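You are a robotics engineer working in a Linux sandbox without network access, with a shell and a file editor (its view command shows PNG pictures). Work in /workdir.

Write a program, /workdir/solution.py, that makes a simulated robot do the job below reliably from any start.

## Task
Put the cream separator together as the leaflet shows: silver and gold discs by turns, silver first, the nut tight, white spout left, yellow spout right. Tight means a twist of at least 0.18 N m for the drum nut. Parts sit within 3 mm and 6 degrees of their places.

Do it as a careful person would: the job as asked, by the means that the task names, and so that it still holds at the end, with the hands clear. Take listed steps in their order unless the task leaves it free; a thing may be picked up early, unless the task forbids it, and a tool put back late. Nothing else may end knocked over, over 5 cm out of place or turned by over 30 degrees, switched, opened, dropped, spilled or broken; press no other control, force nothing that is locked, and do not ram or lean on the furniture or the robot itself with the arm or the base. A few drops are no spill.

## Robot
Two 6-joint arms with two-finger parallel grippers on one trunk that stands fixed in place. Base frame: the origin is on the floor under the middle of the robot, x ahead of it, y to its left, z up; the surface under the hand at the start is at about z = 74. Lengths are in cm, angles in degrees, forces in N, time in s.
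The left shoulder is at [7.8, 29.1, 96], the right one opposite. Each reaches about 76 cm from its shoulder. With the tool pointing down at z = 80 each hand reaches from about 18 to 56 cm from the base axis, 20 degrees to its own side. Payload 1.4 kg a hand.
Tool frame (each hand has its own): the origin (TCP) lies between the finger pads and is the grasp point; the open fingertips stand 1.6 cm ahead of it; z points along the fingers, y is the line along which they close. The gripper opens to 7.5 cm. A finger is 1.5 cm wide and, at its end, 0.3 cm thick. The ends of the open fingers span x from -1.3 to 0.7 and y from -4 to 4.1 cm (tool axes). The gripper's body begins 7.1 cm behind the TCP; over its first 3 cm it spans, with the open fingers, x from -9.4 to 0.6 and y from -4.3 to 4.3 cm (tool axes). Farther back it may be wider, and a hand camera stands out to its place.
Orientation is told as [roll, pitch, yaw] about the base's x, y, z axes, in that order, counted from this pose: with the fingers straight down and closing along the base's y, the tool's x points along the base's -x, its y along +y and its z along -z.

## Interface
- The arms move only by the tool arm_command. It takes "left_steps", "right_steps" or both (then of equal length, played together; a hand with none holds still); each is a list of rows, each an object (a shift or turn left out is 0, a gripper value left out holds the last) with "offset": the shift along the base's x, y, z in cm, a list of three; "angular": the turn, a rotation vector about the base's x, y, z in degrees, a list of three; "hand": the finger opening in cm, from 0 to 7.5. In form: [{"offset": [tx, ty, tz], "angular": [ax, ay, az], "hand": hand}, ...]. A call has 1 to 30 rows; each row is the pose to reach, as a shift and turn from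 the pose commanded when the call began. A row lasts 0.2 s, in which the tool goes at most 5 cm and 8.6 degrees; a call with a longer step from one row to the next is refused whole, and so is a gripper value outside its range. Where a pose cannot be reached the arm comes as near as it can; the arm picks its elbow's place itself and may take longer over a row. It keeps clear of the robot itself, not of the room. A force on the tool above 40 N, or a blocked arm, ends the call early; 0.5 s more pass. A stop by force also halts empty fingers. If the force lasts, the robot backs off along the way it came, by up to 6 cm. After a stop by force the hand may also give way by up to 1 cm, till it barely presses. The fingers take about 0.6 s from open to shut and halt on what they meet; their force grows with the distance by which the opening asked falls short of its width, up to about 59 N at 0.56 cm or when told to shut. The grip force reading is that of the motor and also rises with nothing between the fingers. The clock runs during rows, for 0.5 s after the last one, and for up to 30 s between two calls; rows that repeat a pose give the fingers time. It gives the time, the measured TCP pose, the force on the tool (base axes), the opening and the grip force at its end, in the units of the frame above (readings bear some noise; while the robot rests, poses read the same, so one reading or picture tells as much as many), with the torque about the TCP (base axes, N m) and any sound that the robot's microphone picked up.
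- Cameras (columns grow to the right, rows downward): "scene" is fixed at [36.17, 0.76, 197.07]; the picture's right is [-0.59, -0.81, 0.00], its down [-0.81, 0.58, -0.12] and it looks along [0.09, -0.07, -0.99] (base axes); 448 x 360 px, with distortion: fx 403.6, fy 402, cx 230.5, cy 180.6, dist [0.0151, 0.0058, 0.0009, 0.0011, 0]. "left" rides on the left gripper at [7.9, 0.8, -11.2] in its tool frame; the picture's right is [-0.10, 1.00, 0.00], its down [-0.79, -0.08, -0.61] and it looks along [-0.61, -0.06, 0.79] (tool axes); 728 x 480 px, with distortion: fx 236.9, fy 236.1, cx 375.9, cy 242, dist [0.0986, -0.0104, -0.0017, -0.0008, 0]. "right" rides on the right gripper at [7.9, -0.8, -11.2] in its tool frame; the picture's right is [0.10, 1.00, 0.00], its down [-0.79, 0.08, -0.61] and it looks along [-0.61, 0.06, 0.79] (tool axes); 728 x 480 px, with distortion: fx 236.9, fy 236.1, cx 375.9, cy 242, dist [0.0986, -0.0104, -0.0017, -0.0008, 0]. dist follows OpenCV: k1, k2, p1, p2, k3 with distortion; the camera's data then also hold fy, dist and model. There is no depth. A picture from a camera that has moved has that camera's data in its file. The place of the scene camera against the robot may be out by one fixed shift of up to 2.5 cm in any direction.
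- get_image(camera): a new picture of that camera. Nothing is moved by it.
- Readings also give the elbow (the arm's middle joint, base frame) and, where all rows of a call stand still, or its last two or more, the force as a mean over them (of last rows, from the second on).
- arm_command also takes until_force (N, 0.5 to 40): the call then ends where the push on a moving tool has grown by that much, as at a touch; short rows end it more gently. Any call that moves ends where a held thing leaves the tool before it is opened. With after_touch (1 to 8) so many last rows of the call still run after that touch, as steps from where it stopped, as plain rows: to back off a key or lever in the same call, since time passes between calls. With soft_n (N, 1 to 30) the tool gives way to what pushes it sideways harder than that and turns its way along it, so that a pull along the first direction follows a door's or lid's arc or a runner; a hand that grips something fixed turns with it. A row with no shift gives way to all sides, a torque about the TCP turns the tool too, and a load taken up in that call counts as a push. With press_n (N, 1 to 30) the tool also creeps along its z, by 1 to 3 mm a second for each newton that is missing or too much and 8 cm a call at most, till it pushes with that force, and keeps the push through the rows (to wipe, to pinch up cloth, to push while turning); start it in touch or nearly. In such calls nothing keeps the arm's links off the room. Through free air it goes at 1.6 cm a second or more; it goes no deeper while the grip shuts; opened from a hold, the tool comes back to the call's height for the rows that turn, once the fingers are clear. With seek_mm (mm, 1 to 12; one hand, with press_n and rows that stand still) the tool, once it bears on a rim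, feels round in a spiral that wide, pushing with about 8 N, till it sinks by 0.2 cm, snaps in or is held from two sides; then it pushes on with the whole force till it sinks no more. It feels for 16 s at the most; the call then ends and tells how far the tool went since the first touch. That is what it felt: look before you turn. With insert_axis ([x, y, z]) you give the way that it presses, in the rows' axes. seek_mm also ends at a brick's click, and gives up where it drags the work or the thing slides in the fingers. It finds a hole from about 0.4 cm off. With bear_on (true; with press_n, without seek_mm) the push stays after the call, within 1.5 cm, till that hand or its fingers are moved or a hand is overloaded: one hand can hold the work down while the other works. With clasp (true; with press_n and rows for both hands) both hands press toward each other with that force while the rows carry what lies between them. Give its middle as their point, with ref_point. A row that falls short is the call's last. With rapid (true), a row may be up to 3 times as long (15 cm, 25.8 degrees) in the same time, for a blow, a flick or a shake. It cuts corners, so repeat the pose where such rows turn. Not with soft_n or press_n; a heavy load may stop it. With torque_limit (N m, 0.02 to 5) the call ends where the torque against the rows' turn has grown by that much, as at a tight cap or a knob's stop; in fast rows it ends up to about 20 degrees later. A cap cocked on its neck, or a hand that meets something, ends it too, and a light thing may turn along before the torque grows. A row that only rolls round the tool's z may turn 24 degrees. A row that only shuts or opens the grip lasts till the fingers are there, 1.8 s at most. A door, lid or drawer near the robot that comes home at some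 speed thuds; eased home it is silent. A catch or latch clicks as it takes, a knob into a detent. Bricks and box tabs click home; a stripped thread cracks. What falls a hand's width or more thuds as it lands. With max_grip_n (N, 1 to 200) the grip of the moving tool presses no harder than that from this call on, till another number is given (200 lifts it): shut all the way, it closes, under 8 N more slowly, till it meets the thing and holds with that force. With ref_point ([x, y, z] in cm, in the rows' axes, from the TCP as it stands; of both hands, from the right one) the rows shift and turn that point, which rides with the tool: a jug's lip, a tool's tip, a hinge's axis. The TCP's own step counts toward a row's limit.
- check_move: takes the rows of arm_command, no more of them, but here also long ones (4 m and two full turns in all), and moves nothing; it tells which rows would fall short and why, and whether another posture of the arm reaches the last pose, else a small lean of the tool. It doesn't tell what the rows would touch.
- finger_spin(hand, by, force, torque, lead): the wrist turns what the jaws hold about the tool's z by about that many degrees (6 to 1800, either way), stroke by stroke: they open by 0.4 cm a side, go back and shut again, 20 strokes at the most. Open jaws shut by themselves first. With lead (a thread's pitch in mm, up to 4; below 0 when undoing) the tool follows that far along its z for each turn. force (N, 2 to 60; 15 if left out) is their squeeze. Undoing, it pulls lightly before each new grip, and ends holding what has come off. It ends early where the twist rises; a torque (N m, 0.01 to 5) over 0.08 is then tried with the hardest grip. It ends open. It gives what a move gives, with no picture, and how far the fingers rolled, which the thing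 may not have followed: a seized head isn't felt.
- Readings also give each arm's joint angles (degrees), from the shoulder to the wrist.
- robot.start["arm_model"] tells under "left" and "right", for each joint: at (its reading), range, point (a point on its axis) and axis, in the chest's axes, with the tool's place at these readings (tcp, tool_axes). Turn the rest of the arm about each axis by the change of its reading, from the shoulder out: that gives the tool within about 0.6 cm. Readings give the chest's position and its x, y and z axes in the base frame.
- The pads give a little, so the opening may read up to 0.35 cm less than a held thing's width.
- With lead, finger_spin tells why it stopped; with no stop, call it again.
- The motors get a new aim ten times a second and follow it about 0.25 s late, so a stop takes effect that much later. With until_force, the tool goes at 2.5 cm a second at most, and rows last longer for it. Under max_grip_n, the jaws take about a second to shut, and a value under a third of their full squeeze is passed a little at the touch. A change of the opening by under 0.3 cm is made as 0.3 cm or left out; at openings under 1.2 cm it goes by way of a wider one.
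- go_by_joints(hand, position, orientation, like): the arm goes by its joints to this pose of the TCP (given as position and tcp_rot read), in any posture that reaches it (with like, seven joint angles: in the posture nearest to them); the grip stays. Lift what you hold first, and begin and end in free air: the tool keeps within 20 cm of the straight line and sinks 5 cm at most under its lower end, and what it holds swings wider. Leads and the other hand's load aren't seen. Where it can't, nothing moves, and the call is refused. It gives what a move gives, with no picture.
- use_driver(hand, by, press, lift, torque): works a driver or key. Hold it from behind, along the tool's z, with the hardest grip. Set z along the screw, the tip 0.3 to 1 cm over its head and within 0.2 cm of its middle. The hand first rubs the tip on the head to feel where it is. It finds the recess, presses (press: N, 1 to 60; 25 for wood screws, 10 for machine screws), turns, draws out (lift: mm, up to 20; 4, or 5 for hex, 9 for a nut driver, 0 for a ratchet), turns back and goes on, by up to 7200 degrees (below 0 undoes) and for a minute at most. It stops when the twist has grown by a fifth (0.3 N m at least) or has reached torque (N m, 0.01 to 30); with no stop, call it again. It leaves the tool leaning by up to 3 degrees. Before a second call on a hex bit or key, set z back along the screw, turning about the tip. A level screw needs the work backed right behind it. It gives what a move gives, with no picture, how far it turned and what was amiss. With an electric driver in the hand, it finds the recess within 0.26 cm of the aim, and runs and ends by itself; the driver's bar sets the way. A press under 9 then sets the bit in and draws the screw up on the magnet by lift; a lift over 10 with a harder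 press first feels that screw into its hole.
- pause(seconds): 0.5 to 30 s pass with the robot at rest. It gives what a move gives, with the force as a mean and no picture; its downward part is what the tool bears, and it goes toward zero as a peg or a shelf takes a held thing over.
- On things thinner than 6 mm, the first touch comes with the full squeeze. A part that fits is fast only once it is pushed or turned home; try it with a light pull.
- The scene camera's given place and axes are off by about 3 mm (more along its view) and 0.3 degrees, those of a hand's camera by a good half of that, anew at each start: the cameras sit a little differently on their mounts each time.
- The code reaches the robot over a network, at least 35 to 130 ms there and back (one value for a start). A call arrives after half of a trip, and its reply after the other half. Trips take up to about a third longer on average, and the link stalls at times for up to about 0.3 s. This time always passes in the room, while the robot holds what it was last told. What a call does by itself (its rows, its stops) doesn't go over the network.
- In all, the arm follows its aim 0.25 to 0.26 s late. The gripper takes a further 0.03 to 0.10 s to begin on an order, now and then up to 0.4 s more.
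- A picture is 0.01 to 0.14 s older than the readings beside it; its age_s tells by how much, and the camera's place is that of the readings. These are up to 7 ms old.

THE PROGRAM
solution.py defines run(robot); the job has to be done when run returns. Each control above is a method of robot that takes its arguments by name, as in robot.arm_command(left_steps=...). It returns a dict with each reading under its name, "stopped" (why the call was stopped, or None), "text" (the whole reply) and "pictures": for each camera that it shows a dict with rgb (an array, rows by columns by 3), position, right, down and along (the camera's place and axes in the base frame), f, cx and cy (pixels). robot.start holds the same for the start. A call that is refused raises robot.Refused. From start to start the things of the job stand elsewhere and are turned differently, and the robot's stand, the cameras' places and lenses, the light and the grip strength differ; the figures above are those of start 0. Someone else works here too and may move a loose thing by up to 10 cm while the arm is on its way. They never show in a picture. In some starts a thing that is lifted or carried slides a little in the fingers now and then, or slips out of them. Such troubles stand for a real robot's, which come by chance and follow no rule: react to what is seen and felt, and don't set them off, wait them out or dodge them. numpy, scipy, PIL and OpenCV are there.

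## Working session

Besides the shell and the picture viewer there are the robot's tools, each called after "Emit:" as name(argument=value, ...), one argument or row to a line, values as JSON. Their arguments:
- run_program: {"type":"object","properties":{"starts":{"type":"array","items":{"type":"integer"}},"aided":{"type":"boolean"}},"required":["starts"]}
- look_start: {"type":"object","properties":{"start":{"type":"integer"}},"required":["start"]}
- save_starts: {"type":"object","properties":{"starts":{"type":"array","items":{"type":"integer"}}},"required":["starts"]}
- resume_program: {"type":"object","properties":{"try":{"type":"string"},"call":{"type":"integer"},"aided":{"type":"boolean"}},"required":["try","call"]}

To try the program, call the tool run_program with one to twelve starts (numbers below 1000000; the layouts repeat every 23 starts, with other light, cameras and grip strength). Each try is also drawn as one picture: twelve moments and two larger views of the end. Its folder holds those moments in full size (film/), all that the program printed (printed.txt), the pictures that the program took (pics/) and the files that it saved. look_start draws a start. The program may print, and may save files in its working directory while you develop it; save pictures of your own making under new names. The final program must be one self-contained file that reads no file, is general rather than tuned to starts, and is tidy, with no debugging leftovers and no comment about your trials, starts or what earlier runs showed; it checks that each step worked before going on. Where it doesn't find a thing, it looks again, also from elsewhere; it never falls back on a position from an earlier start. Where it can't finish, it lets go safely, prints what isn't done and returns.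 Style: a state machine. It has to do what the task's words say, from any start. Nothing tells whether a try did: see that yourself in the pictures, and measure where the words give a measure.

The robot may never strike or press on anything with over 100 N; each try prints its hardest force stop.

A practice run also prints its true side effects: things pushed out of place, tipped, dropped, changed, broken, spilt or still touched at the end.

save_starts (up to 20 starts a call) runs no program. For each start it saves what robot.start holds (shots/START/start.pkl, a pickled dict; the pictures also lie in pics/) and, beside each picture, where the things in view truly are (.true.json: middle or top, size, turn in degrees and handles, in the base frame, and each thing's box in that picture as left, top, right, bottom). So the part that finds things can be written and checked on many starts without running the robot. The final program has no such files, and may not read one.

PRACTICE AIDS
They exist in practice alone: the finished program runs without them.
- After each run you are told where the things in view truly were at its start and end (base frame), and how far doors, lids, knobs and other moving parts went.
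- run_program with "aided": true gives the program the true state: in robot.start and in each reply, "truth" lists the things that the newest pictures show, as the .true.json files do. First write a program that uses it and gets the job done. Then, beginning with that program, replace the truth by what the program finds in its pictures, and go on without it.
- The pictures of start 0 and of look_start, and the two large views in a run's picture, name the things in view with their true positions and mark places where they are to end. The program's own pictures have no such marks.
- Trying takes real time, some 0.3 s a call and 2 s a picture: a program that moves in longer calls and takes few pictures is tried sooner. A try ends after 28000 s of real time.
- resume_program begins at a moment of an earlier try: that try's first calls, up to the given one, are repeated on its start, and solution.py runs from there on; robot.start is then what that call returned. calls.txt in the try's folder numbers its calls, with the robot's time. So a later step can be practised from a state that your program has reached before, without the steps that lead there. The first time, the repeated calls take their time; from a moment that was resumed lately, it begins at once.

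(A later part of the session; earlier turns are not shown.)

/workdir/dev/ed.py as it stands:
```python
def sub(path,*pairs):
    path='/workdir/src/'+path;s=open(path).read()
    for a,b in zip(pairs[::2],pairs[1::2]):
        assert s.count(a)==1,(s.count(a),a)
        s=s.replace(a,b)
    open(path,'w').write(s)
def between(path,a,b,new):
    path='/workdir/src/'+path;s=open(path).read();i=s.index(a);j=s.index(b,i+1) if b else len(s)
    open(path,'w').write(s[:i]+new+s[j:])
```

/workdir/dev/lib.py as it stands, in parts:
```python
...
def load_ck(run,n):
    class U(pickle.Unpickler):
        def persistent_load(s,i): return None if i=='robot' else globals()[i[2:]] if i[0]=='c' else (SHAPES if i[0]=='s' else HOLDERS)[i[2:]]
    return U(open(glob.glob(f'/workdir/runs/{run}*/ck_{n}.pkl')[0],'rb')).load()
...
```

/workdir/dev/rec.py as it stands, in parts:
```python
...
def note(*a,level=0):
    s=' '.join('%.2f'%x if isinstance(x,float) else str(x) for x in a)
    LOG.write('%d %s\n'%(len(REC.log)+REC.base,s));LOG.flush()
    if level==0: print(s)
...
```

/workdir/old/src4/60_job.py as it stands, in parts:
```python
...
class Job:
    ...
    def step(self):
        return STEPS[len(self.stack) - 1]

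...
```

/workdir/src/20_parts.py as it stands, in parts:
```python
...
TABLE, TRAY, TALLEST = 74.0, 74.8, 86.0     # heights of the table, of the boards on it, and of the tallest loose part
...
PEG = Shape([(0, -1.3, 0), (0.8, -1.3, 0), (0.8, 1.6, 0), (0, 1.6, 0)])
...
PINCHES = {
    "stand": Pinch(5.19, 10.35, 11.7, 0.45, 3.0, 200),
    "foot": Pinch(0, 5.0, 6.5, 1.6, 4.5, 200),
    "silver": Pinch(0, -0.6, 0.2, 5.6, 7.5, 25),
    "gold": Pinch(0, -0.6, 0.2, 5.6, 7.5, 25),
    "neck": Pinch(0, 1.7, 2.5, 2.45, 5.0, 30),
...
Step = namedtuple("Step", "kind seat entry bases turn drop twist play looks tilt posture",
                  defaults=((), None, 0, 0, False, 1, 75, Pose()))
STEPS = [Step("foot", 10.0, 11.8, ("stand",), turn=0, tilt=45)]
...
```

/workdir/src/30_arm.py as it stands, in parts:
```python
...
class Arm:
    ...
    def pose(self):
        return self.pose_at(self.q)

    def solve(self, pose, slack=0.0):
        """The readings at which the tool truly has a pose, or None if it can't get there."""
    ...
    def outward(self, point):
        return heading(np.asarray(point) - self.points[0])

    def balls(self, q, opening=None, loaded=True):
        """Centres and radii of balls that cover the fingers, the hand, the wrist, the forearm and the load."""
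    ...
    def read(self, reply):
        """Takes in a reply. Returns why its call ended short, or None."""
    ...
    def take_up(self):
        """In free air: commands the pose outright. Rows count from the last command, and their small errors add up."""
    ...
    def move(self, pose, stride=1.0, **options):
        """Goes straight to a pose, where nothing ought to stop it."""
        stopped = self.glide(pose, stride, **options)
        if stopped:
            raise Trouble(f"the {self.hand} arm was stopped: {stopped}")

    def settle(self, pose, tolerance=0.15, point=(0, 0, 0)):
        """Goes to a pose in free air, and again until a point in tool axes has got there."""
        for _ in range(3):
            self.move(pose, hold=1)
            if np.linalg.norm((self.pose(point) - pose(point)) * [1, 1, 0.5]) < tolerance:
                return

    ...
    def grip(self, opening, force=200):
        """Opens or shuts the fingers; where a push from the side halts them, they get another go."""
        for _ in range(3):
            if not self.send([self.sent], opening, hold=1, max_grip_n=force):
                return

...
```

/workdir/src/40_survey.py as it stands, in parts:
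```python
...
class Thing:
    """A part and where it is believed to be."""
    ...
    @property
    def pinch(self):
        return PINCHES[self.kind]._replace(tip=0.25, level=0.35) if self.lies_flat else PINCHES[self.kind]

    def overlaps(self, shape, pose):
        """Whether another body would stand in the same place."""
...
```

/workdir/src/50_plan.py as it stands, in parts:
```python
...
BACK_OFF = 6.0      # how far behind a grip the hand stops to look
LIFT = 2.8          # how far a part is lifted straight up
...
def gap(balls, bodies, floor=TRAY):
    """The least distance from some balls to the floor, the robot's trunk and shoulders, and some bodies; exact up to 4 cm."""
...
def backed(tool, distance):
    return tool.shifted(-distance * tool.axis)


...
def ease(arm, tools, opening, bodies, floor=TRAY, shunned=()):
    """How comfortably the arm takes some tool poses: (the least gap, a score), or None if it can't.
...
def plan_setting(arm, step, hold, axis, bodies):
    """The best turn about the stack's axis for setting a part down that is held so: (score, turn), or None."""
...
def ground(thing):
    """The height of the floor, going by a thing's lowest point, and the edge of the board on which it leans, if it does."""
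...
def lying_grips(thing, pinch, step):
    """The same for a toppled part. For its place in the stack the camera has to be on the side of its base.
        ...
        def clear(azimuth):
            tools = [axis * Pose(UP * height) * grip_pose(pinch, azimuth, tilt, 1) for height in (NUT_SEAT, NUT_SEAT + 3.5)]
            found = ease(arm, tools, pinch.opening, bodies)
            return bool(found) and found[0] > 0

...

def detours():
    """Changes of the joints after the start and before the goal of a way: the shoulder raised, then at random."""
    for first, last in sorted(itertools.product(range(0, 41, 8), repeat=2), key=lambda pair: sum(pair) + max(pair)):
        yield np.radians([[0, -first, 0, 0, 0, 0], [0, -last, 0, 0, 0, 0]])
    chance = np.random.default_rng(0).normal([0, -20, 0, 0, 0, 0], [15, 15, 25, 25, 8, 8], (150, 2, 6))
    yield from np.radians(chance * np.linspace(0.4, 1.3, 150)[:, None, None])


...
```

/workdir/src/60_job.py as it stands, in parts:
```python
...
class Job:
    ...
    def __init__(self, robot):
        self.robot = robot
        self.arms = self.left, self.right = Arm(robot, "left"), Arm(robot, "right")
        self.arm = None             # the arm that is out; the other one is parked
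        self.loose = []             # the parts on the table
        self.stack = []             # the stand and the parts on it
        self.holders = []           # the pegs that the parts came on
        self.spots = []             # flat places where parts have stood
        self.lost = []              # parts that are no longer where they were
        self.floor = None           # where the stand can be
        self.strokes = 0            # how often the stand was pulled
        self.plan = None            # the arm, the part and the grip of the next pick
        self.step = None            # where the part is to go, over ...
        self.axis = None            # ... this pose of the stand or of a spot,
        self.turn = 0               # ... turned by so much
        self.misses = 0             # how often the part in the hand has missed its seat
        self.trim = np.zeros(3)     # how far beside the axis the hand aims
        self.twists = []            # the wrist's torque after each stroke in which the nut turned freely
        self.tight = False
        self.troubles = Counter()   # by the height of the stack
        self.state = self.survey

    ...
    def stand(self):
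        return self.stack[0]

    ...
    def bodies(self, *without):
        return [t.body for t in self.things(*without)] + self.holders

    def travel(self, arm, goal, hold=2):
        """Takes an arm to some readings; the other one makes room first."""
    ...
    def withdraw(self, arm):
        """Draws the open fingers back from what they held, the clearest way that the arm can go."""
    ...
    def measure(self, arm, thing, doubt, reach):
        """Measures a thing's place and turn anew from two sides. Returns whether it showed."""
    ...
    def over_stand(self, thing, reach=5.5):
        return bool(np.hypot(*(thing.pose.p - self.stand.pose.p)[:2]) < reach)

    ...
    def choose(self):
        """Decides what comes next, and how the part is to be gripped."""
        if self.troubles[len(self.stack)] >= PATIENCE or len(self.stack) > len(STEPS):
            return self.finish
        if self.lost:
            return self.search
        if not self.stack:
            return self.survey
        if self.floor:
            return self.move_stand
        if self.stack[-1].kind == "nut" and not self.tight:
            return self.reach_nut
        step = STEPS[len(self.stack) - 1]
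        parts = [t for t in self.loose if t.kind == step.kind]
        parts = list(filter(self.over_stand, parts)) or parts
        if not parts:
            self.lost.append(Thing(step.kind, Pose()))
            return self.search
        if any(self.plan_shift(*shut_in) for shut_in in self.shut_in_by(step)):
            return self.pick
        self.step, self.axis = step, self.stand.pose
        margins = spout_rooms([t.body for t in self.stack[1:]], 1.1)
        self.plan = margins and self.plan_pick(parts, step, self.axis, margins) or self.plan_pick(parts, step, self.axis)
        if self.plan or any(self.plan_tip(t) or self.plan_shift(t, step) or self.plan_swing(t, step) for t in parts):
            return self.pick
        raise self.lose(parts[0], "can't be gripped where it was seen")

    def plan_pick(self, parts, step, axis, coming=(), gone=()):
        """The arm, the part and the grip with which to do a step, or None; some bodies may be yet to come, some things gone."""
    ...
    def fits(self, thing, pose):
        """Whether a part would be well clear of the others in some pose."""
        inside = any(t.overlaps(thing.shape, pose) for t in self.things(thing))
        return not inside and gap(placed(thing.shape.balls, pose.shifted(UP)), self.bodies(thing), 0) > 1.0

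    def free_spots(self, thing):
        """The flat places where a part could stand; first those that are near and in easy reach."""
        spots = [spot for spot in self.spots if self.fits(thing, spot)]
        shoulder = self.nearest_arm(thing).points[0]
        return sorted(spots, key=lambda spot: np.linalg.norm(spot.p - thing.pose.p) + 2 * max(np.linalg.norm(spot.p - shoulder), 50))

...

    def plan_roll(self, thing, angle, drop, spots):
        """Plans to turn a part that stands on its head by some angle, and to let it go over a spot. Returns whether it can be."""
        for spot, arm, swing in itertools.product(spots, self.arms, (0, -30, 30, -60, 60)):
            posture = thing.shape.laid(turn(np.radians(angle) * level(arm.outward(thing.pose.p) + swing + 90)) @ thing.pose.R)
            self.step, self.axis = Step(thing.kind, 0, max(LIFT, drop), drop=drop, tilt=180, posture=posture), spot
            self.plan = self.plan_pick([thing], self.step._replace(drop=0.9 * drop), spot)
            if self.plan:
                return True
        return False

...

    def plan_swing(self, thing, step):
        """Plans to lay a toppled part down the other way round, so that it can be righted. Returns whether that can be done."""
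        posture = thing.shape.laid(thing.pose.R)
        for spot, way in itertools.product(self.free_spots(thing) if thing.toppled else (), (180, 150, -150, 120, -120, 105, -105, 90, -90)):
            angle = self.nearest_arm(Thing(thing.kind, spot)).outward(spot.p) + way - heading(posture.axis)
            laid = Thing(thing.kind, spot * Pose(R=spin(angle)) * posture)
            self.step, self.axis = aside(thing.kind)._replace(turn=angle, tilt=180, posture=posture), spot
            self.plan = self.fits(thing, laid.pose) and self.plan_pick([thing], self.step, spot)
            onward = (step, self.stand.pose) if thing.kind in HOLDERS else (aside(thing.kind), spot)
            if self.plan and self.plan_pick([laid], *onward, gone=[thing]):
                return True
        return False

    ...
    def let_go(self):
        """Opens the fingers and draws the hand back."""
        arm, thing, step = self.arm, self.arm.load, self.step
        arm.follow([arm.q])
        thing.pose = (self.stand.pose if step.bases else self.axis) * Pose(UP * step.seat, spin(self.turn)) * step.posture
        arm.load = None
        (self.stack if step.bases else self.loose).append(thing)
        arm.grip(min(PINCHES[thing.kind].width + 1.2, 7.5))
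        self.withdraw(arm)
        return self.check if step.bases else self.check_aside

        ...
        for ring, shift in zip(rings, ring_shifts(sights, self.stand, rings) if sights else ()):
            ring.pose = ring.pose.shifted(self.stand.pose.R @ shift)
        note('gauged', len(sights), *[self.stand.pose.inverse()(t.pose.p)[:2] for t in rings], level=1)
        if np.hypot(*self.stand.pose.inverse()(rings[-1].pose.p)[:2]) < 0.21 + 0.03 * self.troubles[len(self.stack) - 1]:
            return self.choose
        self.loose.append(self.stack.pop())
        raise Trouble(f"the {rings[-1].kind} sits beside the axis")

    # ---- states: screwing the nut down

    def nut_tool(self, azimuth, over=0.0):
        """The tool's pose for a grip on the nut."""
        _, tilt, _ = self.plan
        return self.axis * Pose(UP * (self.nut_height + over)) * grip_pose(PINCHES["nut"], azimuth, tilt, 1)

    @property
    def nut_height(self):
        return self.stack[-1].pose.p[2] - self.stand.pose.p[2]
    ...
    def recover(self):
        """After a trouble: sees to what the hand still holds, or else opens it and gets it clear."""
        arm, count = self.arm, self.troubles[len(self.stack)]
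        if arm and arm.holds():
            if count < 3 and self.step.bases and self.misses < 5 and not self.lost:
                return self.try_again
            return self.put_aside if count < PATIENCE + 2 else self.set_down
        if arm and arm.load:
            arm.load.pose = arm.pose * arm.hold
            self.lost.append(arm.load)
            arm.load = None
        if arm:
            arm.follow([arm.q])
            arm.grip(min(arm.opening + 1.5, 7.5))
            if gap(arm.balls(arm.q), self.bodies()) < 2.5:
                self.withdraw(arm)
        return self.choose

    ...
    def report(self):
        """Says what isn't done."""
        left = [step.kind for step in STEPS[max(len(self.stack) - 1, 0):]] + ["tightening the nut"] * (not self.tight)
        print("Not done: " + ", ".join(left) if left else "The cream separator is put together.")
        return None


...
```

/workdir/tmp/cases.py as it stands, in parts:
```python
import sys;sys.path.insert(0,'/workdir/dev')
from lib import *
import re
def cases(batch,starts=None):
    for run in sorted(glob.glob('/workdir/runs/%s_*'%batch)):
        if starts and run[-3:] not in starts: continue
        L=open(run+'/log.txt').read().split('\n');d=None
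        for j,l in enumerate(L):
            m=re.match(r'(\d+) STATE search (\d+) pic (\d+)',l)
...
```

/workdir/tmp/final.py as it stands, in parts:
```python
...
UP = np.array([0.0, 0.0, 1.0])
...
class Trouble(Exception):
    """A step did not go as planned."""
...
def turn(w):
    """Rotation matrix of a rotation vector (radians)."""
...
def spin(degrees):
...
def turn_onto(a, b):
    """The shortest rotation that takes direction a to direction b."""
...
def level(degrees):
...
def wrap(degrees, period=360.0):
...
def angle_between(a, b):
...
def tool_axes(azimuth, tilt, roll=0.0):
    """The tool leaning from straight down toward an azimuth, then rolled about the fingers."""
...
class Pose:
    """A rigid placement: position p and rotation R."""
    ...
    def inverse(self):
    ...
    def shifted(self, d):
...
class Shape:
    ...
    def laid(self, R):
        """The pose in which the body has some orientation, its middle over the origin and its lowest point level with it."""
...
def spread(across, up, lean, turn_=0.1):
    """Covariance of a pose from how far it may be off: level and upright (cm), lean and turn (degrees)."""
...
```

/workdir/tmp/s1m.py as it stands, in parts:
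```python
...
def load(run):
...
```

View /workdir/tmp/a.png

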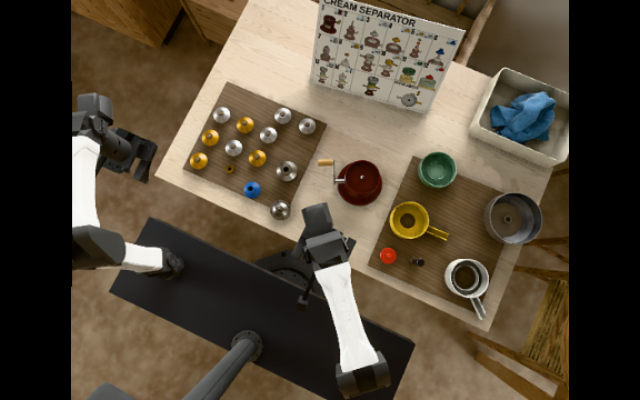

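```bash
cd /workdir; grep -A3 "STAGE" runs/061*/log.txt | cut -c1-140 | head; grep -h "ASIDE\|refound" runs/061*/log.txt | grep "gold\|silver" | cut -c1-140; cat > tmp/t25.py <<'EOF'
exec(open('/workdir/tmp/cases.py').read())
job=load_ck('062_start192',433)
arm=job.left
print(np.degrees(arm.limits))
for tilt in (70,80,90,100,110):
  print('tilt',tilt)
  for z in (80,82,84,86,88):
    out=[]
    for r in range(40,76,4):
        tool=Pose((7.8+r,29,z),tool_axes(0,tilt));q=arm.solve(tool)
        out.append('   -  ' if q is None else '%6.1f'%gap(arm.balls(q,7,False),[]))
    print(z,*out)
EOF
export OMP_NUM_THREADS=1 OPENBLAS_NUM_THREADS=1; time python3 tmp/t25.py
```

```text
runs/061_start188/log.txt:247 STAGE silver [37.12 10.32 74.86]
runs/061_start188/log.txt-247 STATE pick 2 pic 65
runs/061_start188/log.txt-247 pick silver left [60.76 11.46 75.96] tilt 45.00 ASIDE
runs/061_start188/log.txt-252   seen silver [-0.25 -0.18 -0.1 ] m 0.71 lean 1.1
--
runs/061_start188/log.txt:303 STAGE gold [54.09 29.26 74.8 ]
runs/061_start188/log.txt-303 STATE pick 3 pic 76
runs/061_start188/log.txt-303 pick gold left [49.59 29.26 76.02] tilt 50.00 ASIDE
runs/061_start188/log.txt-307   seen gold [-0.09 -0.15 -0.03] m 0.66 lean 1.0
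--
354 refound gold [35.99 -8.16 90.51] [-0.19 -0.4   0.9 ] from [35.75 -8.57 94.54] m 0.75
247 pick silver left [60.76 11.46 75.96] tilt 45.00 ASIDE
303 pick gold left [49.59 29.26 76.02] tilt 50.00 ASIDE
334 refound gold [54.77 31.22 76.48] [-0.01 -0.01 -1.  ] from [54.5  28.55 77.57] m 0.74
338 pick gold left [54.57 31.18 76.42] tilt 169.48 ASIDE
369 pick gold right [37.06 10.25 76.75] tilt 129.24 ASIDE
403 refound gold [38.6   8.16 74.94] [ 0.01 -0.    1.  ] from [37.52  9.68 77.36] m 0.79
495 refound gold [34.98 -9.47 86.72] [-0.05 -0.   -1.  ] from [34.93 -9.37 94.79] m 0.71
325 refound gold [37.02 -7.45 86.69] [ 0.05  0.06 -1.  ] from [37.24 -7.47 94.64] m 0.70
227 pick silver left [57.27 23.63 76.03] tilt 50.00 ASIDE
259 refound silver [37.73 15.26 76.51] [ 0.01 -0.   -1.  ] from [36.08 10.47 77.6 ] m 0.75
263 pick silver left [37.63 15.32 76.65] tilt 129.55 ASIDE
288 refound silver [58.6  20.12 76.77] [-0.16  0.26 -0.95] from [57.49 23.55 81.67] m 0.58
292 pick silver left [58.47 19.97 76.68] tilt 137.06 ASIDE
324 refound silver [33.93  5.64 75.74] [ 0.03 -0.02 -1.  ] from [36.65 12.02 77.56] m 0.68
328 pick silver left [33.74  5.59 75.92] tilt 135.48 ASIDE
359 refound silver [34.43  9.15 75.23] [0.01 0.   1.  ] from [35.86 10.66 77.36] m 0.74
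482 refound gold [35.39 -7.75 90.57] [-0.41 -0.23  0.88] from [35.02 -7.99 94.72] m 0.74
[[-143.  168.]
 [ -83.  113.]
 [  46.  170.]
 [ -85.   85.]
 [  14.  166.]
 [-114.  114.]]
tilt 70
80   -1.5   -1.5   -1.5   -1.5   -1.5   -1.5   -1.5   -1.5    -  
82    0.5    0.5    0.5    0.5    0.5    0.5    0.5    0.5    -  
84    2.5    2.5    2.5    2.5    2.5    2.5    2.5    2.5    -  
86    4.5    4.5    4.5    4.5    4.5    4.5    4.5    4.5    -  
88    6.5    6.5    6.5    6.5    6.5    6.5    6.5    6.5    -  
tilt 80
80    -      -      -     -4.0   -4.0   -4.0   -4.0   -4.0   -4.0
82    -      -     -2.0   -2.0   -2.0   -2.0   -2.0   -2.0   -2.0
84    -      -      0.0    0.0    0.0    0.0    0.0    0.0    0.0
86    -      2.0    2.0    2.0    2.0    2.0    2.0    2.0    2.0
88    4.0    4.0    4.0    4.0    4.0    4.0    4.0    4.0    4.0
tilt 90
80    -      -      -      -      -     -6.2   -6.2   -6.2   -6.2
82    -      -      -      -      -     -4.2   -4.2   -4.2   -4.2
84    -      -      -      -     -2.2   -2.2   -2.2   -2.2   -2.2
86    -      -      -      -     -0.2   -0.2   -0.2   -0.2   -0.2
88    -      -      -      -      1.8    1.8    1.8    1.8    1.8
tilt 100
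80    -      -      -      -      -      -      -     -8.2   -8.2
82    -      -      -      -      -      -     -6.2   -6.2   -6.2
84    -      -      -      -      -      -     -4.2   -4.2   -4.2
86    -      -      -      -      -      -     -2.2   -2.2   -2.2
88    -      -      -      -      -      -     -0.2   -0.2   -0.2
tilt 110
80    -      -      -      -      -      -      -      -      -  
82    -      -      -      -      -      -      -      -      -  
84    -      -      -      -      -      -      -      -      -  
86    -      -      -      -      -      -      -     -3.8   -3.8
88    -      -      -      -      -      -      -     -1.8   -1.8
real	0m0.540s
user	0m0.488s
sys	0m0.039s
```

```bash
cd /workdir; cat > tmp/t24.py <<'EOF'
exec(open('/workdir/tmp/cases.py').read())
for s,n in (('192',433),('193',440)):
  job=load_ck('062_start'+s,n)
  t=job.lost.pop()
  print(job.stand.pose.p)
  others=job.bodies(t)
  moved=t.shape.laid(turn(np.pi*level(0)))
  for x in range(60,29,-5):
    row=[]
    for y in range(10,-21,-5):
        spot=Pose((x,y,TABLE));d=Thing(t.kind,spot*moved);o=''
        if not job.fits(d,d.pose): row.append('#');continue
        for arm in job.arms:
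          for sw in (-120,-90,-60,-30,0,30,60,90,120):
            for tilt in (-50,-45):
              b=arm.outward(spot.p)+sw
              R=tool_axes(b,tilt);tool=Pose(d.pose(UP*d.pinch.level)-R@(-0.1,0,1),R);grip=d.pose.inverse()*tool
              f=ease(arm,[tool.shifted((LIFT+.8)*UP),tool,backed(tool,3),backed(tool,6)],7.5,[d.body],TABLE,others)
              if not f or f[0]<0.05: continue
              posture=t.shape.laid(turn(np.radians(116)*level(b-90))@d.pose.R)
              st=Step(t.kind,0,5,drop=5,tilt=180,posture=posture)
              o+=('%s%d'%(arm.hand[0],sw) if not plan_setting(arm,st,grip.inverse(),spot,others) else '%s%d'%(arm.hand[0].upper(),sw));break
        row.append(o or '.')
    print(x,' | '.join(row),flush=True)
EOF
export OMP_NUM_THREADS=1 OPENBLAS_NUM_THREADS=1; time python3 tmp/t24.py
```

```text
[38.08 -8.54 74.42]
60 # | . | . | . | . | . | .
55 . | . | . | . | . | . | .
50 # | . | . | . | . | . | #
45 # | . | . | # | # | # | .
40 . | . | # | # | # | # | .
35 . | . | # | # | # | # | .
30 . | . | . | # | # | # | .
[32.39 -8.02 74.49]
60 # | . | . | . | . | . | .
55 # | . | . | . | . | . | .
50 . | . | . | . | . | . | .
45 . | . | . | . | . | . | .
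40 . | . | . | # | # | # | .
35 . | . | # | # | # | # | .
30 . | . | # | # | # | # | .
real	0m3.366s
user	0m3.253s
sys	0m0.063s
```

```bash
cd /workdir; cat > tmp/t24.py <<'EOF'
exec(open('/workdir/tmp/cases.py').read())
for s,n in (('192',433),('193',440)):
  job=load_ck('062_start'+s,n)
  t=job.lost.pop()
  print(job.stand.pose.p)
  others=job.bodies(t)
  d=t
  for arm in job.arms[:1]:
    for tilt,drop in ((50,4.2),(40,5.5),(40,7),(30,8.5)):
      b=0
      R=tool_axes(b,tilt);tool=Pose(d.pose(UP*d.pinch.level)-R@(-0.1,0,1),R);grip=d.pose.inverse()*tool
      posture=t.shape.laid(turn(np.radians(116)*level(b+90))@d.pose.R)
      st=Step(t.kind,0,drop,drop=drop,tilt=180,posture=posture)
      print('tilt',tilt,'drop',drop,(posture*grip).axis)
      for x in range(60,29,-5):
        print(x,''.join('%3s'%(('L' if plan_setting(job.left,st,grip.inverse(),Pose((x,y,TRAY)),others) else '.')+('R' if plan_setting(job.right,st,grip.inverse(),Pose((x,y,TRAY)),others) else '.')) for y in range(45,-25,-5)))
EOF
export OMP_NUM_THREADS=1 OPENBLAS_NUM_THREADS=1; time python3 tmp/t24.py
```

```text
[38.08 -8.54 74.42]
tilt 50 drop 4.2 [-0.91  0.   -0.41]
60  L. L. L. L. L. .. .. .. .. .. .. .. .. ..
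55  L. L. .. .. .. .. .. .. .. .. .. .. .. ..
50  L. L. L. .. L. .. .. .. .. .R .. .. .. ..
45  L. L. L. .. L. .. L. .R .R .R .. .. .. ..
40  L. L. L. L. L. L. L. L. .. .R .. .. .. ..
35  L. L. L. L. L. L. L. L. .. L. .. .. .. ..
30  L. L. L. L. L. L. L. L. L. L. .. .. .. .R
tilt 40 drop 5.5 [-0.97  0.   -0.24]
60  L. .. L. .. .. .. .. .. .. .. .. .. .. ..
55  L. L. .. .. .. .. .. .. .. .. .. .. .. ..
50  L. L. L. .. .. .. .. .. .. .. .. .. .. ..
45  L. .. .. .. .. .. .. .R .. .. .. .. .. ..
40  L. L. .. L. L. .. L. .. .. .. .. .. .. ..
35  .. .. .. .. L. L. .. .. .. .. .. .. .. ..
30  .. L. .. .. .. L. L. .. .. .. .. .. .. .R
tilt 40 drop 7 [-0.97  0.   -0.24]
60  L. .. L. .. .. .. .. .. .. .. .. .. .. ..
55  L. L. .. .. .. .. .. L. .. .. .. .. .. ..
50  L. L. L. .. L. .. .. .. .. .. .. .. .. ..
45  L. L. .. .. .. L. .. .R .. .. .. .. .. ..
40  L. L. L. L. L. L. L. L. .. .. .. .. .. ..
35  .. .. .. L. L. L. L. .. L. .. .. .. .. ..
30  .. L. L. .. L. LR L. L. L. .. .. .. .. .R
tilt 30 drop 8.5 [-1.    0.   -0.07]
60  .. .. .. .. .. .. .. .. .. .. .. .. .. ..
55  .. .. .. .. .. .. .. .. .. .. .. .. .. ..
50  .. .. .. .. .. .. .. .. .. .. .. .. .. ..
45  .. .. .. .. .. .. .. .. .. .. .. .. .. ..
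40  .. .. .. .. .. .. .. .. .. .. .. .. .. ..
35  .. .. .. .. .. .. .. .. .. .. .. .. .. ..
30  .. .. .. .. .. .. .. .. .. .. .. .. .. ..
[32.39 -8.02 74.49]
tilt 50 drop 4.2 [-0.91  0.   -0.41]
60  L. L. .. .. L. .. L. .. .. .. .. .R .R .R
55  L. L. L. .. L. .. .. .. .. .R .R .R .R ..
50  L. L. L. .. .. L. .. .. .. .R LR .. .. ..
45  L. L. L. .. L. .. .. .R .R .R L. L. .. ..
40  L. L. L. L. L. L. L. .. .R .R L. .. .. ..
35  L. L. L. L. L. L. LR .R L. .. L. .. .. ..
30  L. L. L. L. L. .R .R .. L. .. .. .. .. ..
tilt 40 drop 5.5 [-0.97  0.   -0.24]
60  L. .. .. .. .. .. L. .. .. .. .. .. .. ..
55  .. .. .. .. .. .. .. .. .. .. .. .. .. ..
50  .. L. .. .. .. L. .. .. .. .R .. .. .. ..
45  L. .. L. .. .. .. .. .. .R .. .. .. .. ..
40  L. .. .. .. .. L. .. .. .. .. .. .. .. ..
35  .. .. .. .. .. .. .. .. .. .. .. .. .. ..
30  .. .. .. .. .. .R .R .. .. .. .. .. .. ..
tilt 40 drop 7 [-0.97  0.   -0.24]
60  L. .. .. .. .. .. L. .. .. .. .. .. .. ..
55  .. .. .. .. .. .. L. .. .. .. .. .R .. ..
50  .. L. .. .. L. L. .. .. .. .R .. .. .. ..
45  L. L. L. .. .. .. .. .. .R .. .. .. .. ..
40  L. L. .. .. L. L. L. .. .. .. .. .. .. ..
35  L. L. .. L. L. .. .. .R .. .. .. .. .. ..
30  .. L. .. .. L. .R .R .. .. .. .. .. .. ..
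tilt 30 drop 8.5 [-1.    0.   -0.07]
60  .. .. .. .. .. .. .. .. .. .. .. .. .. ..
55  .. .. .. .. .. .. .. .. .. .. .. .. .. ..
50  .. .. .. .. .. .. .. .. .. .. .. .. .. ..
45  .. .. .. .. .. .. .. .. .. .. .. .. .. ..
40  .. .. .. .. .. .. .. .. .. .. .. .. .. ..
35  .. .. .. .. .. .. .. .. .. .. .. .. .. ..
30  .. .. .. .. .. .. .. .. .. .. .. .. .. ..
real	0m19.746s
user	0m19.623s
sys	0m0.056s
```

```bash
cd /workdir; cat > tmp/t26.py <<'EOF'
exec(open('/workdir/tmp/cases.py').read())
job=load_ck('062_start192',433)
t=job.lost.pop();job.loose.append(t);arm=job.left;others=job.bodies(t)
spot=job.free_spots(t)[0];print(spot.p,t.pose.axis,arm.outward(t.pose.p))
for drop in (4.2,5.5):
    posture=t.shape.laid(turn(np.radians(116)*level(arm.outward(t.pose.p)+90))@t.pose.R)
    st=Step(t.kind,0,drop,drop=.9*drop,tilt=180,posture=posture)
    floor,board=ground(t)
    for dem,grips in lying_grips(t,t.pinch,st):
        g=grips[0];tool=t.pose*g
        f=ease(arm,[tool.shifted((LIFT+.8)*UP),tool,backed(tool,3),backed(tool,6)],7.5,board+[t.body],floor,others)
        if f and dem>0.8: print(drop,tool.axis,f,plan_setting(arm,st,g.inverse(),spot,others),plan_setting(arm,st,g.inverse(),Pose((35,10,TRAY)),others))
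EOF
export OMP_NUM_THREADS=1 OPENBLAS_NUM_THREADS=1; time python3 tmp/t26.py
```

```text
[34.87 10.32 75.04] [-0.01 -0.   -1.  ] -1.5204228312085408
4.2 [ 0.57 -0.01 -0.82] (np.float64(0.6267419436605536), np.float64(7.224330784383911)) None None
4.2 [ 0.64 -0.01 -0.77] (np.float64(0.6057995717758388), np.float64(6.962870354277856)) None None
4.2 [ 0.71 -0.02 -0.71] (np.float64(0.5906641850929958), np.float64(6.154037229607783)) None None
4.2 [ 0.77 -0.02 -0.64] (np.float64(0.47458505764130354), np.float64(4.760966678393468)) None None
4.2 [ 0.82 -0.02 -0.57] (np.float64(-0.8940460475367642), np.float64(-2.1113030685733354)) (np.float64(5.284815351419932), np.int64(240)) (np.float64(5.17550876133359), np.int64(240))
4.2 [ 0.87 -0.02 -0.5 ] (np.float64(-2.2657080791838693), np.float64(-7.856808344027464)) (np.float64(6.594290385948336), np.int64(230)) (np.float64(6.595025217099844), np.int64(230))
5.5 [ 0.57 -0.01 -0.82] (np.float64(0.6267419436605536), np.float64(7.224330784383911)) None None
5.5 [ 0.64 -0.01 -0.77] (np.float64(0.6057995717758388), np.float64(6.962870354277856)) None None
5.5 [ 0.71 -0.02 -0.71] (np.float64(0.5906641850929958), np.float64(6.154037229607783)) None None
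5.5 [ 0.77 -0.02 -0.64] (np.float64(0.47458505764130354), np.float64(4.760966678393468)) None None
5.5 [ 0.82 -0.02 -0.57] (np.float64(-0.8940460475367642), np.float64(-2.1113030685733354)) (np.float64(6.553238508150785), np.int64(230)) (np.float64(6.553920114003262), np.int64(230))
5.5 [ 0.87 -0.02 -0.5 ] (np.float64(-2.2657080791838693), np.float64(-7.856808344027464)) (np.float64(6.59430236576995), np.int64(230)) (np.float64(6.5950370478294715), np.int64(230))
real	0m1.267s
user	0m1.223s
sys	0m0.040s
```

```bash
cd /workdir; grep -n "SIDES\|HEADS\|upturned\|\.pinch\b" src/*.py | cut -c1-170; grep -n "def turn_onto" -A8 src/00_head.py; grep -n "def laid" -A8 src/10_vision.py; grep -h "refound" runs/0[3-6]*/log.txt | grep "gold\|silver" | grep -- "-0\.[5-9][0-9]* *\] from" | cut -c1-120 | head
```

```text
src/20_parts.py:68:SIDES = {"foot": 107.0, "hood": 90.0, "plug": 86.0}     # the lean of the parts that can come to lie on their side
src/20_parts.py:69:HEADS = {"hood": 90.0, "silver": 116.0, "gold": 116.0}  # how far those that can be righted from their head are turned over
src/40_survey.py:27:    def upturned(self):
src/40_survey.py:306:    rests = [SHAPES[kind].laid(turn(np.radians(SIDES[kind]) * level(angle))) for angle in range(0, 360, 10) if kind in SIDES]
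src/40_survey.py:313:    return [[rest.shifted(UP * height) for height in (TRAY, TABLE)]] * (kind in HEADS)
src/50_plan.py:102:    bearing, rolls = (heading(step.posture.axis), [0]) if thing.upturned else (heading(thing.pose.axis), range(-30, 31, 15))
src/50_plan.py:115:    pinch, options = thing.pinch._replace(tip=thing.pinch.tip + shallower), []
src/60_job.py:237:            return confirm(views, guess, known) - 0.03 * guess.upturned
src/60_job.py:262:        on_table = np.r_[thing.pose.p[:2], TABLE + 1.6], (9, 9, 1.6), 180 if thing.kind in HEADS else 120
src/60_job.py:386:        spots = self.free_spots(thing)[:3] if thing.upturned and thing.kind in HEADS else ()
src/60_job.py:389:            return spots and any(self.plan_roll(part, HEADS[part.kind], drop, spots) for drop in ((0,) if part.kind in SIDES else (4.2, 4.7, 5.5)))
src/60_job.py:465:        arm.grip(thing.pinch.opening)
src/60_job.py:489:        pinch = thing.pinch
55:def turn_onto(a, b):
56-    """The shortest rotation that takes direction a to direction b."""
57-    w = cross(a, b)
58-    s = np.linalg.norm(w)
59-    return np.eye(3) if s < 1e-9 else turn(w / s * np.arctan2(s, a @ b))
60-
61-
62-def heading(v):
63-    return np.degrees(np.arctan2(v[1], v[0]))
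126:    def laid(self, R):
127-        """The pose in which the body has some orientation, its middle over the origin and its lowest point level with it."""
128-        lowest = (self.profile[:, 1] * R[2, 2] - self.profile[:, 0] * np.hypot(*R[:2, 2])).min()
129-        return Pose([*-(R @ self.middle)[:2], -lowest], R)
130-
131-    def skin(self, count):
132-        """Points spread evenly over the surface."""
133-        corners = self.profile[:, :2]
134-        areas = np.linalg.norm(np.diff(corners, axis=0), axis=1) * (corners[1:, 0] + corners[:-1, 0])
288 refound silver [58.6  20.12 76.77] [-0.16  0.26 -0.95] from [57.49 23.55 81.67] m 0.58
491 refound gold [33.8  -6.92 86.74] [-0.68  0.25 -0.69] from [34.58 -7.38 89.65] m 0.44
```

```bash
cd /workdir; python3 - <<'EOF'
import sys;sys.path.insert(0,'dev')
from ed import *
sub('20_parts.py','''SIDES = {"foot": 107.0, "hood": 90.0, "plug": 86.0}     # the lean of the parts that can come to lie on their side
HEADS = {"hood": 90.0, "silver": 116.0, "gold": 116.0}  # how far those that can be righted from their head are turned over
''','''SIDES = {"foot": 107, "neck": 123, "hood": 90, "plug": 86}      # the lean of the parts that can come to lie on their side
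HEADS = {"silver": 64, "gold": 64, "neck": 60, "hood": 90}      # the lean at which one that stood on its head is let go
''')
sub('40_survey.py','''    def pinch(self):
''','''    def pinch(self):
        if self.kind == "neck" and self.toppled:
            return PINCHES["gold"]._replace(width=2 * self.shape.radius)
''')
between('60_job.py','    def plan_roll(','    def plan_swing(','''    def plan_roll(self, thing, lean, drop, spots):
        """Plans to turn a toppled part to some lean, and to let it go over a spot. Returns whether that can be done."""
        for spot, arm, swing in itertools.product(spots, self.arms, (0, -30, 30, -60, 60)):
            axis = turn(np.radians(lean) * level(arm.outward(thing.pose.p) + swing - 90)) @ UP
            posture = thing.shape.laid(turn_onto(thing.pose.axis, axis) @ thing.pose.R)
            self.step, self.axis = Step(thing.kind, 0, max(LIFT, drop), drop=drop, tilt=180, posture=posture), spot
            self.plan = self.plan_pick([thing], self.step._replace(drop=0.9 * drop), spot)
            if self.plan:
                return True
        return False

    def plan_tip(self, thing):
        """Plans to turn a part from its head onto its side, or so far that it tips upright when it is let go.

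        Where the hand has no room for that, the part is first moved to a free spot. Returns whether either can be done."""
        lean, spots = HEADS.get(thing.kind, 180), self.free_spots(thing)[:3]
        if angle_between(UP, thing.pose.axis) < lean + 30:
            return False
        pegs = [pose.p for shape, pose in self.holders if shape is PEG]
        amid = [Pose([*(a + b)[:2] / 2, TRAY]) for a, b in itertools.combinations(pegs, 2) if 11 < np.linalg.norm(a - b) < 14]
        landings = spots + [spot for spot in amid if self.fits(thing, spot)][:6]

        def tips(part):
            return any(self.plan_roll(part, lean, drop, landings) for drop in ((4.2, 5.5) if lean < 90 else (0,)))

        moved = thing.shape.laid(turn(np.pi * level(0)))
        return tips(thing) or any(self.plan_roll(thing, 178, 0, [spot]) and tips(Thing(thing.kind, spot * moved))
                                  and self.plan_roll(thing, 178, 0, [spot]) for spot in spots)

''')
sub('60_job.py','arm.grip(min(PINCHES[thing.kind].width + 1.2, 7.5))','arm.grip(min(max(PINCHES[thing.kind].width, arm.opening) + 1.2, 7.5))')
EOF
cat > tmp/t27.py <<'EOF'
exec(open('/workdir/tmp/cases.py').read())
def show(job,t,tag):
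    t0=time.time();job.lost=[];job.troubles.clear();job.loose=[x for x in job.loose if x.kind!=t.kind or x is t]
    try: ok=job.choose()
    except Trouble as e: ok=None
    print(tag,t.kind,t.pose.p,t.pose.axis,bool(ok),'%.0f s'%(time.time()-t0),flush=True)
    if ok:
        arm,_,g=job.plan;st=job.step
        tool=t.pose*g;print('  ',arm.hand,'drop',st.drop,'spot',job.axis.p,'pick axis',tool.axis,np.degrees(arm.solve(tool)),'posture',st.posture.axis,'bases',st.bases)
        sc,tn=plan_setting(arm,st,g.inverse(),job.axis,job.bodies(t))
        tool=job.axis*Pose(UP*(st.drop+st.seat),spin(tn))*st.posture*g;print('  ',round(sc,1),tool.p,tool.axis,np.degrees(arm.solve(tool)))
for run,n,pose in (('062_start192',433,None),('062_start193',440,None),('062_start191',633,None),('062_start197',475,((43.6,0.9,76.8),180)),('060_start183',419,((58.04,2.18,75.7),180)),('060_start185',267,((47.58,46.9,76.55),180))):
    cks=sorted(int(f.split('_')[-1][:-4]) for f in glob.glob('/workdir/runs/%s/ck_*.pkl'%run))
    job=load_ck(run,min(cks,key=lambda c:abs(c-n)))
    t=job.lost.pop(0) if job.lost else [x for x in job.loose if x.toppled][0]
    if pose: t.pose=Pose(pose[0],turn(np.radians(pose[1])*level(0)))
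    if t not in job.loose: job.loose.append(t)
    show(job,t,run)
EOF
export OMP_NUM_THREADS=1 OPENBLAS_NUM_THREADS=1; time python3 tmp/t27.py
```

```text
062_start192 gold [52.   28.78 76.47] [-0.01 -0.   -1.  ] True 10 s
   left drop 4.2 spot [42.53 37.76 74.8 ] pick axis [ 0.77 -0.02 -0.64] [  2.19  34.87 130.96 -39.38  90.68  -3.08] posture [-0.9   0.02  0.44] bases ()
   6.0 [41.83 39.03 82.11] [ 0.44 -0.8  -0.42] [-41.2   54.39 100.65  47.89  28.07  57.63]
062_start193 gold [45.13 25.91 76.59] [-0.01  0.   -1.  ] True 5 s
   left drop 4.2 spot [36.32 37.21 74.8 ] pick axis [ 0.76 -0.08 -0.64] [  6.17  28.15 146.2  -46.28  89.62   0.22] posture [-0.89  0.09  0.44] bases ()
   6.2 [35.72 38.53 82.11] [ 0.37 -0.83 -0.41] [-46.6   54.58 104.56  60.23  32.38  44.99]
062_start191 neck [48.8  -0.05 76.2 ] [-0.69  0.51 -0.52] True 1 s
   right drop 4.2 spot [53.25 -5.26 74.04] pick axis [ 0.21 -0.15 -0.97] [ 45.71  62.01  61.84  50.19 103.49 -99.45] posture [-0.71  0.5   0.5 ] bases ()
   7.5 [51.96 -6.56 81.42] [ 0.51  0.51 -0.69] [ 23.99  35.28 107.52 -11.4   73.64 -16.39]
062_start197 neck [43.6  0.9 76.8] [ 0. -0. -1.] True 0 s
   left drop 4.2 spot [41.86 14.61 74.81] pick axis [ 0.65 -0.5  -0.57] [ 36.4   40.11 124.69 -35.28  89.88   2.75] posture [-0.68  0.53  0.5 ] bases ()
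   5.9 [40.25 13.59 82.09] [ 0.77  0.48 -0.42] [  49.86   45.34  122.23    1.88  154.59 -103.79]
060_start183 silver [58.04  2.18 75.7 ] [ 0. -0. -1.] True 0 s
   left drop 4.2 spot [42.67 13.12 74.87] pick axis [ 0.68 -0.36 -0.64] [ 28.22  54.34  90.4  -16.31  89.56   0.29] posture [-0.79  0.42  0.44] bases ()
   4.7 [41.43 12.35 82.18] [ 0.78  0.48 -0.41] [  52.17   46.08  120.68    0.09  154.54 -103.43]
060_start185 silver [47.58 46.9  76.55] [ 0. -0. -1.] True 1 s
   left drop 4.2 spot [39.06 22.63 74.85] pick axis [ 0.77  0.02 -0.64] [-28.13  34.9  128.96 -31.54  70.85 -14.51] posture [-0.9  -0.02  0.44] bases ()
   4.7 [37.97 21.67 82.15] [ 0.68  0.61 -0.41] [ 45.82  40.81 135.57  -2.91 156.84 -93.36]
real	0m18.766s
user	0m18.574s
sys	0m0.053s
```

```bash
cd /workdir; python3 - <<'EOF'
import sys;sys.path.insert(0,'dev')
from ed import *
sub('60_job.py','''        return tips(thing) or any(self.plan_roll(thing, 178, 0, [spot]) and tips(Thing(thing.kind, spot * moved))
                                  and self.plan_roll(thing, 178, 0, [spot]) for spot in spots)
''','''        return tips(thing) or any(tips(Thing(thing.kind, spot * moved)) and self.plan_roll(thing, 178, 0, [spot]) for spot in spots)
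''',
'''        self.floor = None           # where the stand can be
''','''        self.jolted = []            # spouts that a falling part may have turned
        self.floor = None           # where the stand can be
''',
'''            self.lost.append(arm.load)
            arm.load = None
''','''            self.lost.append(arm.load)
            if self.over_stand(arm.load, 13.5 + arm.load.shape.radius):
                self.jolted = [t for t in self.stack[1:] if t.shape.rods]
            arm.load = None
''',
'''        if self.floor:
            return self.move_stand
''','''        if self.floor:
            return self.move_stand
        if self.jolted and not any(map(self.over_stand, self.loose)):
            return self.check_spout
''',
'''    # ---- states: screwing the nut down
''','''    def check_spout(self):
        """Measures the turn of a spout that may have been knocked."""
        ring = self.jolted[0]
        step, place = STEPS[self.stack.index(ring) - 1], ring.pose.p
        self.measure(self.left if step.turn > 0 else self.right, ring, spread(0.5, 0.3, 1, 4), 0.8)
        self.axis = Pose(ring.pose.p, spin(self.stand.pose.yaw + step.turn))
        ring.pose = Pose(place, spin(ring.pose.yaw))
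        note('spout', ring.kind, 'off %.1f' % wrap(ring.pose.yaw - self.axis.yaw), self.axis.p - place)
        if abs(wrap(ring.pose.yaw - self.axis.yaw)) > 3:
            return self.swing_spout
        self.jolted.pop(0)
        return self.choose

    def swing_spout(self):
        """Takes a spout lightly by its trough, and swings it back to its side."""
        ring, opening = self.jolted[0], 5.0
        poses = [Pose(self.axis.p, spin(yaw)) for yaw in self.axis.yaw + np.linspace(wrap(ring.pose.yaw - self.axis.yaw), 0, 6)]
        plan = plan_trough(self.arms, ring.shape, poses, opening, self.bodies(ring))
        if plan:
            arm, grip = plan
            self.travel(arm, arm.solve(backed(poses[0] * grip, BACK_OFF)))
            arm.take_up()
            arm.grip(opening)
            arm.settle(backed(poses[0] * grip, 2.5))
            arm.move(poses[0] * grip, 0.3, until_force=12)
            arm.grip(0, 10)
            for pose in poses[1:]:
                arm.move(pose * grip, 0.3)
            ring.pose = Pose(ring.pose.p, self.axis.R)
        raise Trouble(f"the {ring.kind} spout had been knocked out of line")

    # ---- states: screwing the nut down
''',
'''        left = [step.kind for step in STEPS[max(len(self.stack) - 1, 0):]] + ["tightening the nut"] * (not self.tight)
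''','''        left = [step.kind for step in STEPS[max(len(self.stack) - 1, 0):]] + ["tightening the nut"] * (not self.tight)
        left += [f"lining up the {ring.kind} spout again" for ring in self.jolted]
''')
sub('50_plan.py','''def detours():
''','''def plan_trough(arms, shape, poses, opening, bodies):
    """The best grip across a spout's trough for swinging it through some poses: (arm, grip in the spout's frame), or None."""
    options = []
    for arm, way, tilt in itertools.product(arms, (0, 180), range(-40, 71, 10)):
        R = tool_axes(way, tilt)
        grip = Pose(np.subtract(shape.rods[0][1], (0.8, 0, 0)) - R @ UP, R)
        found = ease(arm, [backed(pose * grip, back) for pose in (poses[0], poses[-1]) for back in (0, BACK_OFF)], opening, bodies)
        if found and found[0] > 1:
            options.append((found[1], arm, grip))
    return max(options, key=lambda option: option[0])[1:] if options else None


def detours():
''')
EOF
cat dev/mk.sh; grep -n "STATE" runs/062_start195/log.txt | awk '$1 ~ /:1(16|17|2[0-4])/' | head -20; ls runs/062_start195/ck_1[12]* runs/062_start194/ck_47* runs/062_start191/ck_6[0-4]* runs/062_start197/ck_4[45]* runs/062_start192/ck_4[0-3]*
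```

```text
#!/bin/bash
# mk.sh 'python lines'
cat /workdir/src/*.py /workdir/dev/rec.py > /workdir/solution.py; echo "$1" >> /workdir/solution.py; python3 -m py_compile /workdir/solution.py
956:1166 STATE carry 18 pic 265
958:1167 STATE recover 18 pic 265
959:1169 STATE choose 18 pic 265
960:1169 STATE search 18 pic 265
962:1237 STATE choose 18 pic 297
963:1237 STATE pick 18 pic 297
971:1248 STATE carry 18 pic 300
runs/062_start191/ck_611.pkl
runs/062_start191/ck_613.pkl
runs/062_start191/ck_633.pkl
runs/062_start191/ck_635.pkl
runs/062_start191/ck_648.pkl
runs/062_start192/ck_417.pkl
runs/062_start192/ck_419.pkl
runs/062_start192/ck_433.pkl
runs/062_start192/ck_435.pkl
runs/062_start194/ck_472.pkl
runs/062_start194/ck_475.pkl
runs/062_start195/ck_1121.pkl
runs/062_start195/ck_1155.pkl
runs/062_start195/ck_1167.pkl
runs/062_start195/ck_1169.pkl
runs/062_start195/ck_1237.pkl
runs/062_start195/ck_1269.pkl
runs/062_start195/ck_1298.pkl
runs/062_start197/ck_446.pkl
runs/062_start197/ck_448.pkl
```

```bash
cd /workdir; python3 - <<'EOF'
import sys;sys.path.insert(0,'dev')
from ed import *
between('60_job.py','        if plan:\n            arm, grip = plan\n','    # ---- states: screwing the nut down','''        if not plan:
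            raise Trouble(f"no hand can swing the {ring.kind} spout back")
        arm, grip = plan
        self.troubles[len(self.stack)] += 1
        self.travel(arm, arm.solve(backed(poses[0] * grip, BACK_OFF)))
        arm.take_up()
        arm.grip(opening)
        arm.settle(backed(poses[0] * grip, 2.5))
        arm.move(poses[0] * grip, 0.3, until_force=12)
        arm.grip(0, 10)
        for pose in poses[1:]:
            arm.move(pose * grip, 0.3)
        ring.pose = Pose(ring.pose.p, self.axis.R)
        arm.grip(opening)
        self.withdraw(arm)
        return self.choose

''')
EOF
cat > tmp/t28.py <<'EOF'
exec(open('/workdir/tmp/cases.py').read())
for run,n in (('062_start195',1237),('062_start195',1269),('062_start198',913)):
  job=load_ck(run,n)
  for ring in job.stack[14:16]:
    for off in (-25,-10,10,25):
        poses=[Pose(ring.pose.p,spin(ring.pose.yaw+a)) for a in (off,0)]
        p=plan_trough(job.arms,ring.shape,poses,5.,job.bodies(ring))
        print(run,n,ring.kind,off,p and (p[0].hand,(poses[0]*p[1]).axis,(poses[0]*p[1]).p))
EOF
export OMP_NUM_THREADS=1 OPENBLAS_NUM_THREADS=1; python3 tmp/t28.py
dev/mk.sh 'RESUME=[("062_start195",1167),("062_start194",472),("062_start191",613),("062_start197",448),("062_start192",419)]
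def HOOK(job):
    global STOP
    job.jolted=[];n=len(job.stack);job.troubles.clear()
    STOP=lambda j: n<15 and len(j.stack)>n and j.state.__name__=="choose"
'
```

```text
062_start195 1237 white -25 ('left', array([-0.22, -0.45, -0.87]), array([43.32,  1.66, 87.58]))
062_start195 1237 white -10 ('left', array([-0.1 , -0.49, -0.87]), array([40.23,  2.71, 87.58]))
062_start195 1237 white 10 ('left', array([ 0.08, -0.49, -0.87]), array([35.89,  2.8 , 87.58]))
062_start195 1237 white 25 ('left', array([ 0.2 , -0.46, -0.87]), array([32.76,  1.89, 87.58]))
062_start195 1237 yellow -25 ('right', array([ 0.15,  0.31, -0.94]), array([ 32.36, -20.66,  92.65]))
062_start195 1237 yellow -10 ('right', array([ 0.07,  0.34, -0.94]), array([ 35.41, -21.69,  92.65]))
062_start195 1237 yellow 10 ('right', array([ 0.,  0., -1.]), array([ 39.65, -21.45,  92.71]))
062_start195 1237 yellow 25 ('right', array([ 0.,  0., -1.]), array([ 42.65, -20.58,  92.71]))
062_start195 1269 white -25 ('left', array([-0.28, -0.58, -0.77]), array([43.78,  1.71, 87.48]))
062_start195 1269 white -10 ('left', array([-0.13, -0.63, -0.77]), array([40.66,  2.77, 87.48]))
062_start195 1269 white 10 ('left', array([ 0.1 , -0.64, -0.77]), array([36.27,  2.87, 87.48]))
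062_start195 1269 white 25 ('left', array([ 0.26, -0.59, -0.77]), array([33.1 ,  1.95, 87.48]))
062_start195 1269 yellow -25 ('right', array([ 0.28,  0.58, -0.77]), array([ 32.56, -20.9 ,  92.48]))
062_start195 1269 yellow -10 ('right', array([ 0.13,  0.63, -0.77]), array([ 35.68, -21.96,  92.48]))
062_start195 1269 yellow 10 ('right', array([-0.1 ,  0.64, -0.77]), array([ 40.07, -22.06,  92.48]))
062_start195 1269 yellow 25 None
062_start198 913 white -25 ('left', array([-0.2 , -0.46, -0.87]), array([39.  ,  5.91, 87.5 ]))
062_start198 913 white -10 ('left', array([-0.07, -0.49, -0.87]), array([35.86,  6.81, 87.5 ]))
062_start198 913 white 10 ('left', array([ 0.1 , -0.49, -0.87]), array([31.52,  6.7 , 87.5 ]))
062_start198 913 white 25 ('left', array([ 0.22, -0.45, -0.87]), array([28.44,  5.64, 87.5 ]))
062_start198 913 yellow -25 ('right', array([ 0.14,  0.31, -0.94]), array([ 29.1 , -16.75,  92.57]))
062_start198 913 yellow -10 ('right', array([ 0.05,  0.34, -0.94]), array([ 32.19, -17.67,  92.57]))
062_start198 913 yellow 10 ('right', array([-0.03,  0.17, -0.98]), array([ 36.45, -17.42,  92.62]))
062_start198 913 yellow 25 ('right', array([ 0.,  0., -1.]), array([ 39.38, -16.26,  92.63]))
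```

Emit:
resume_program(
  try="062_start195",
  call=1167,
)

```text
start 195: the program ran to its end; ended at 3199 s after 454 calls; force stops 1, the hardest at 47 N; side effects: sep tank on the floor; picture: runs/063_start195/film.png
truly, at the start (base frame, cm): cream separator stand middle [55.8, -5.4, 79.9], turned 79.0 degrees; drum foot middle [40.5, 10.8, 79.6], turned 55.0 degrees; silver cone disc middle [47.9, 35.4, 76.9], turned -84.0 degrees; gold cone disc middle [38.3, 43.1, 76.9], turned -84.0 degrees; silver cone disc middle [66.7, 18.0, 76.9], turned -84.0 degrees; gold cone disc middle [56.6, 36.3, 76.9], turned -84.0 degrees; silver cone disc middle [55.6, 45.0, 76.9], turned -84.0 degrees; gold cone disc middle [48.9, 26.8, 76.9], turned -84.0 degrees; silver cone disc middle [65.7, 27.0, 76.9], turned -84.0 degrees; gold cone disc middle [47.0, 44.1, 76.9], turned -84.0 degrees; silver cone disc middle [57.5, 27.7, 76.9], turned -84.0 degrees; blue neck disc middle [40.1, 28.4, 76.2], turned -149.0 degrees; drum hood middle [50.7, 16.0, 78.4], turned -38.0 degrees; white milk spout middle [46.6, -55.6, 77.6], turned 85.0 degrees; yellow cream spout middle [50.7, -33.5, 77.1], turned -92.0 degrees; float chamber middle [69.0, -28.0, 76.8], turned -144.0 degrees
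truly, at the end (base frame, cm): cream separator stand middle [40.9, -9.5, 79.9], turned -92.0 degrees; white milk spout middle [38.2, -5.7, 87.8], turned -92.0 degrees; yellow cream spout middle [38.0, -13.4, 92.2], turned -92.0 degrees; float chamber middle [38.2, -9.6, 95.8], turned -125.0 degrees; red float middle [38.2, -9.7, 96.1], turned -148.0 degrees; milk tank middle [20.7, -30.7, 4.2], turned 166.0 degrees; milk stopper middle [39.1, -35.8, 80.2], turned -92.0 degrees; spout drying board middle [51.9, -42.2, 75.6], turned -92.0 degrees; disc drying board middle [52.3, 30.0, 76.1], turned -84.0 degrees
search: the right arm was stopped on its way: stopped in row 13 (right hand): the force on the tool passed its limit at 47 N (the readings are from after the stop); the commanded pose is now the measured one
search: the bowl wasn't found
search: the bowl wasn't found
search: the bowl wasn't found
search: the bowl wasn't found
search: the bowl wasn't found
search: the bowl wasn't found
search: the bowl wasn't found
Not done: bowl, plug, lining up the white spout again, lining up the yellow spout again
calls 454 pics 202 cpu 799 MB 289
```

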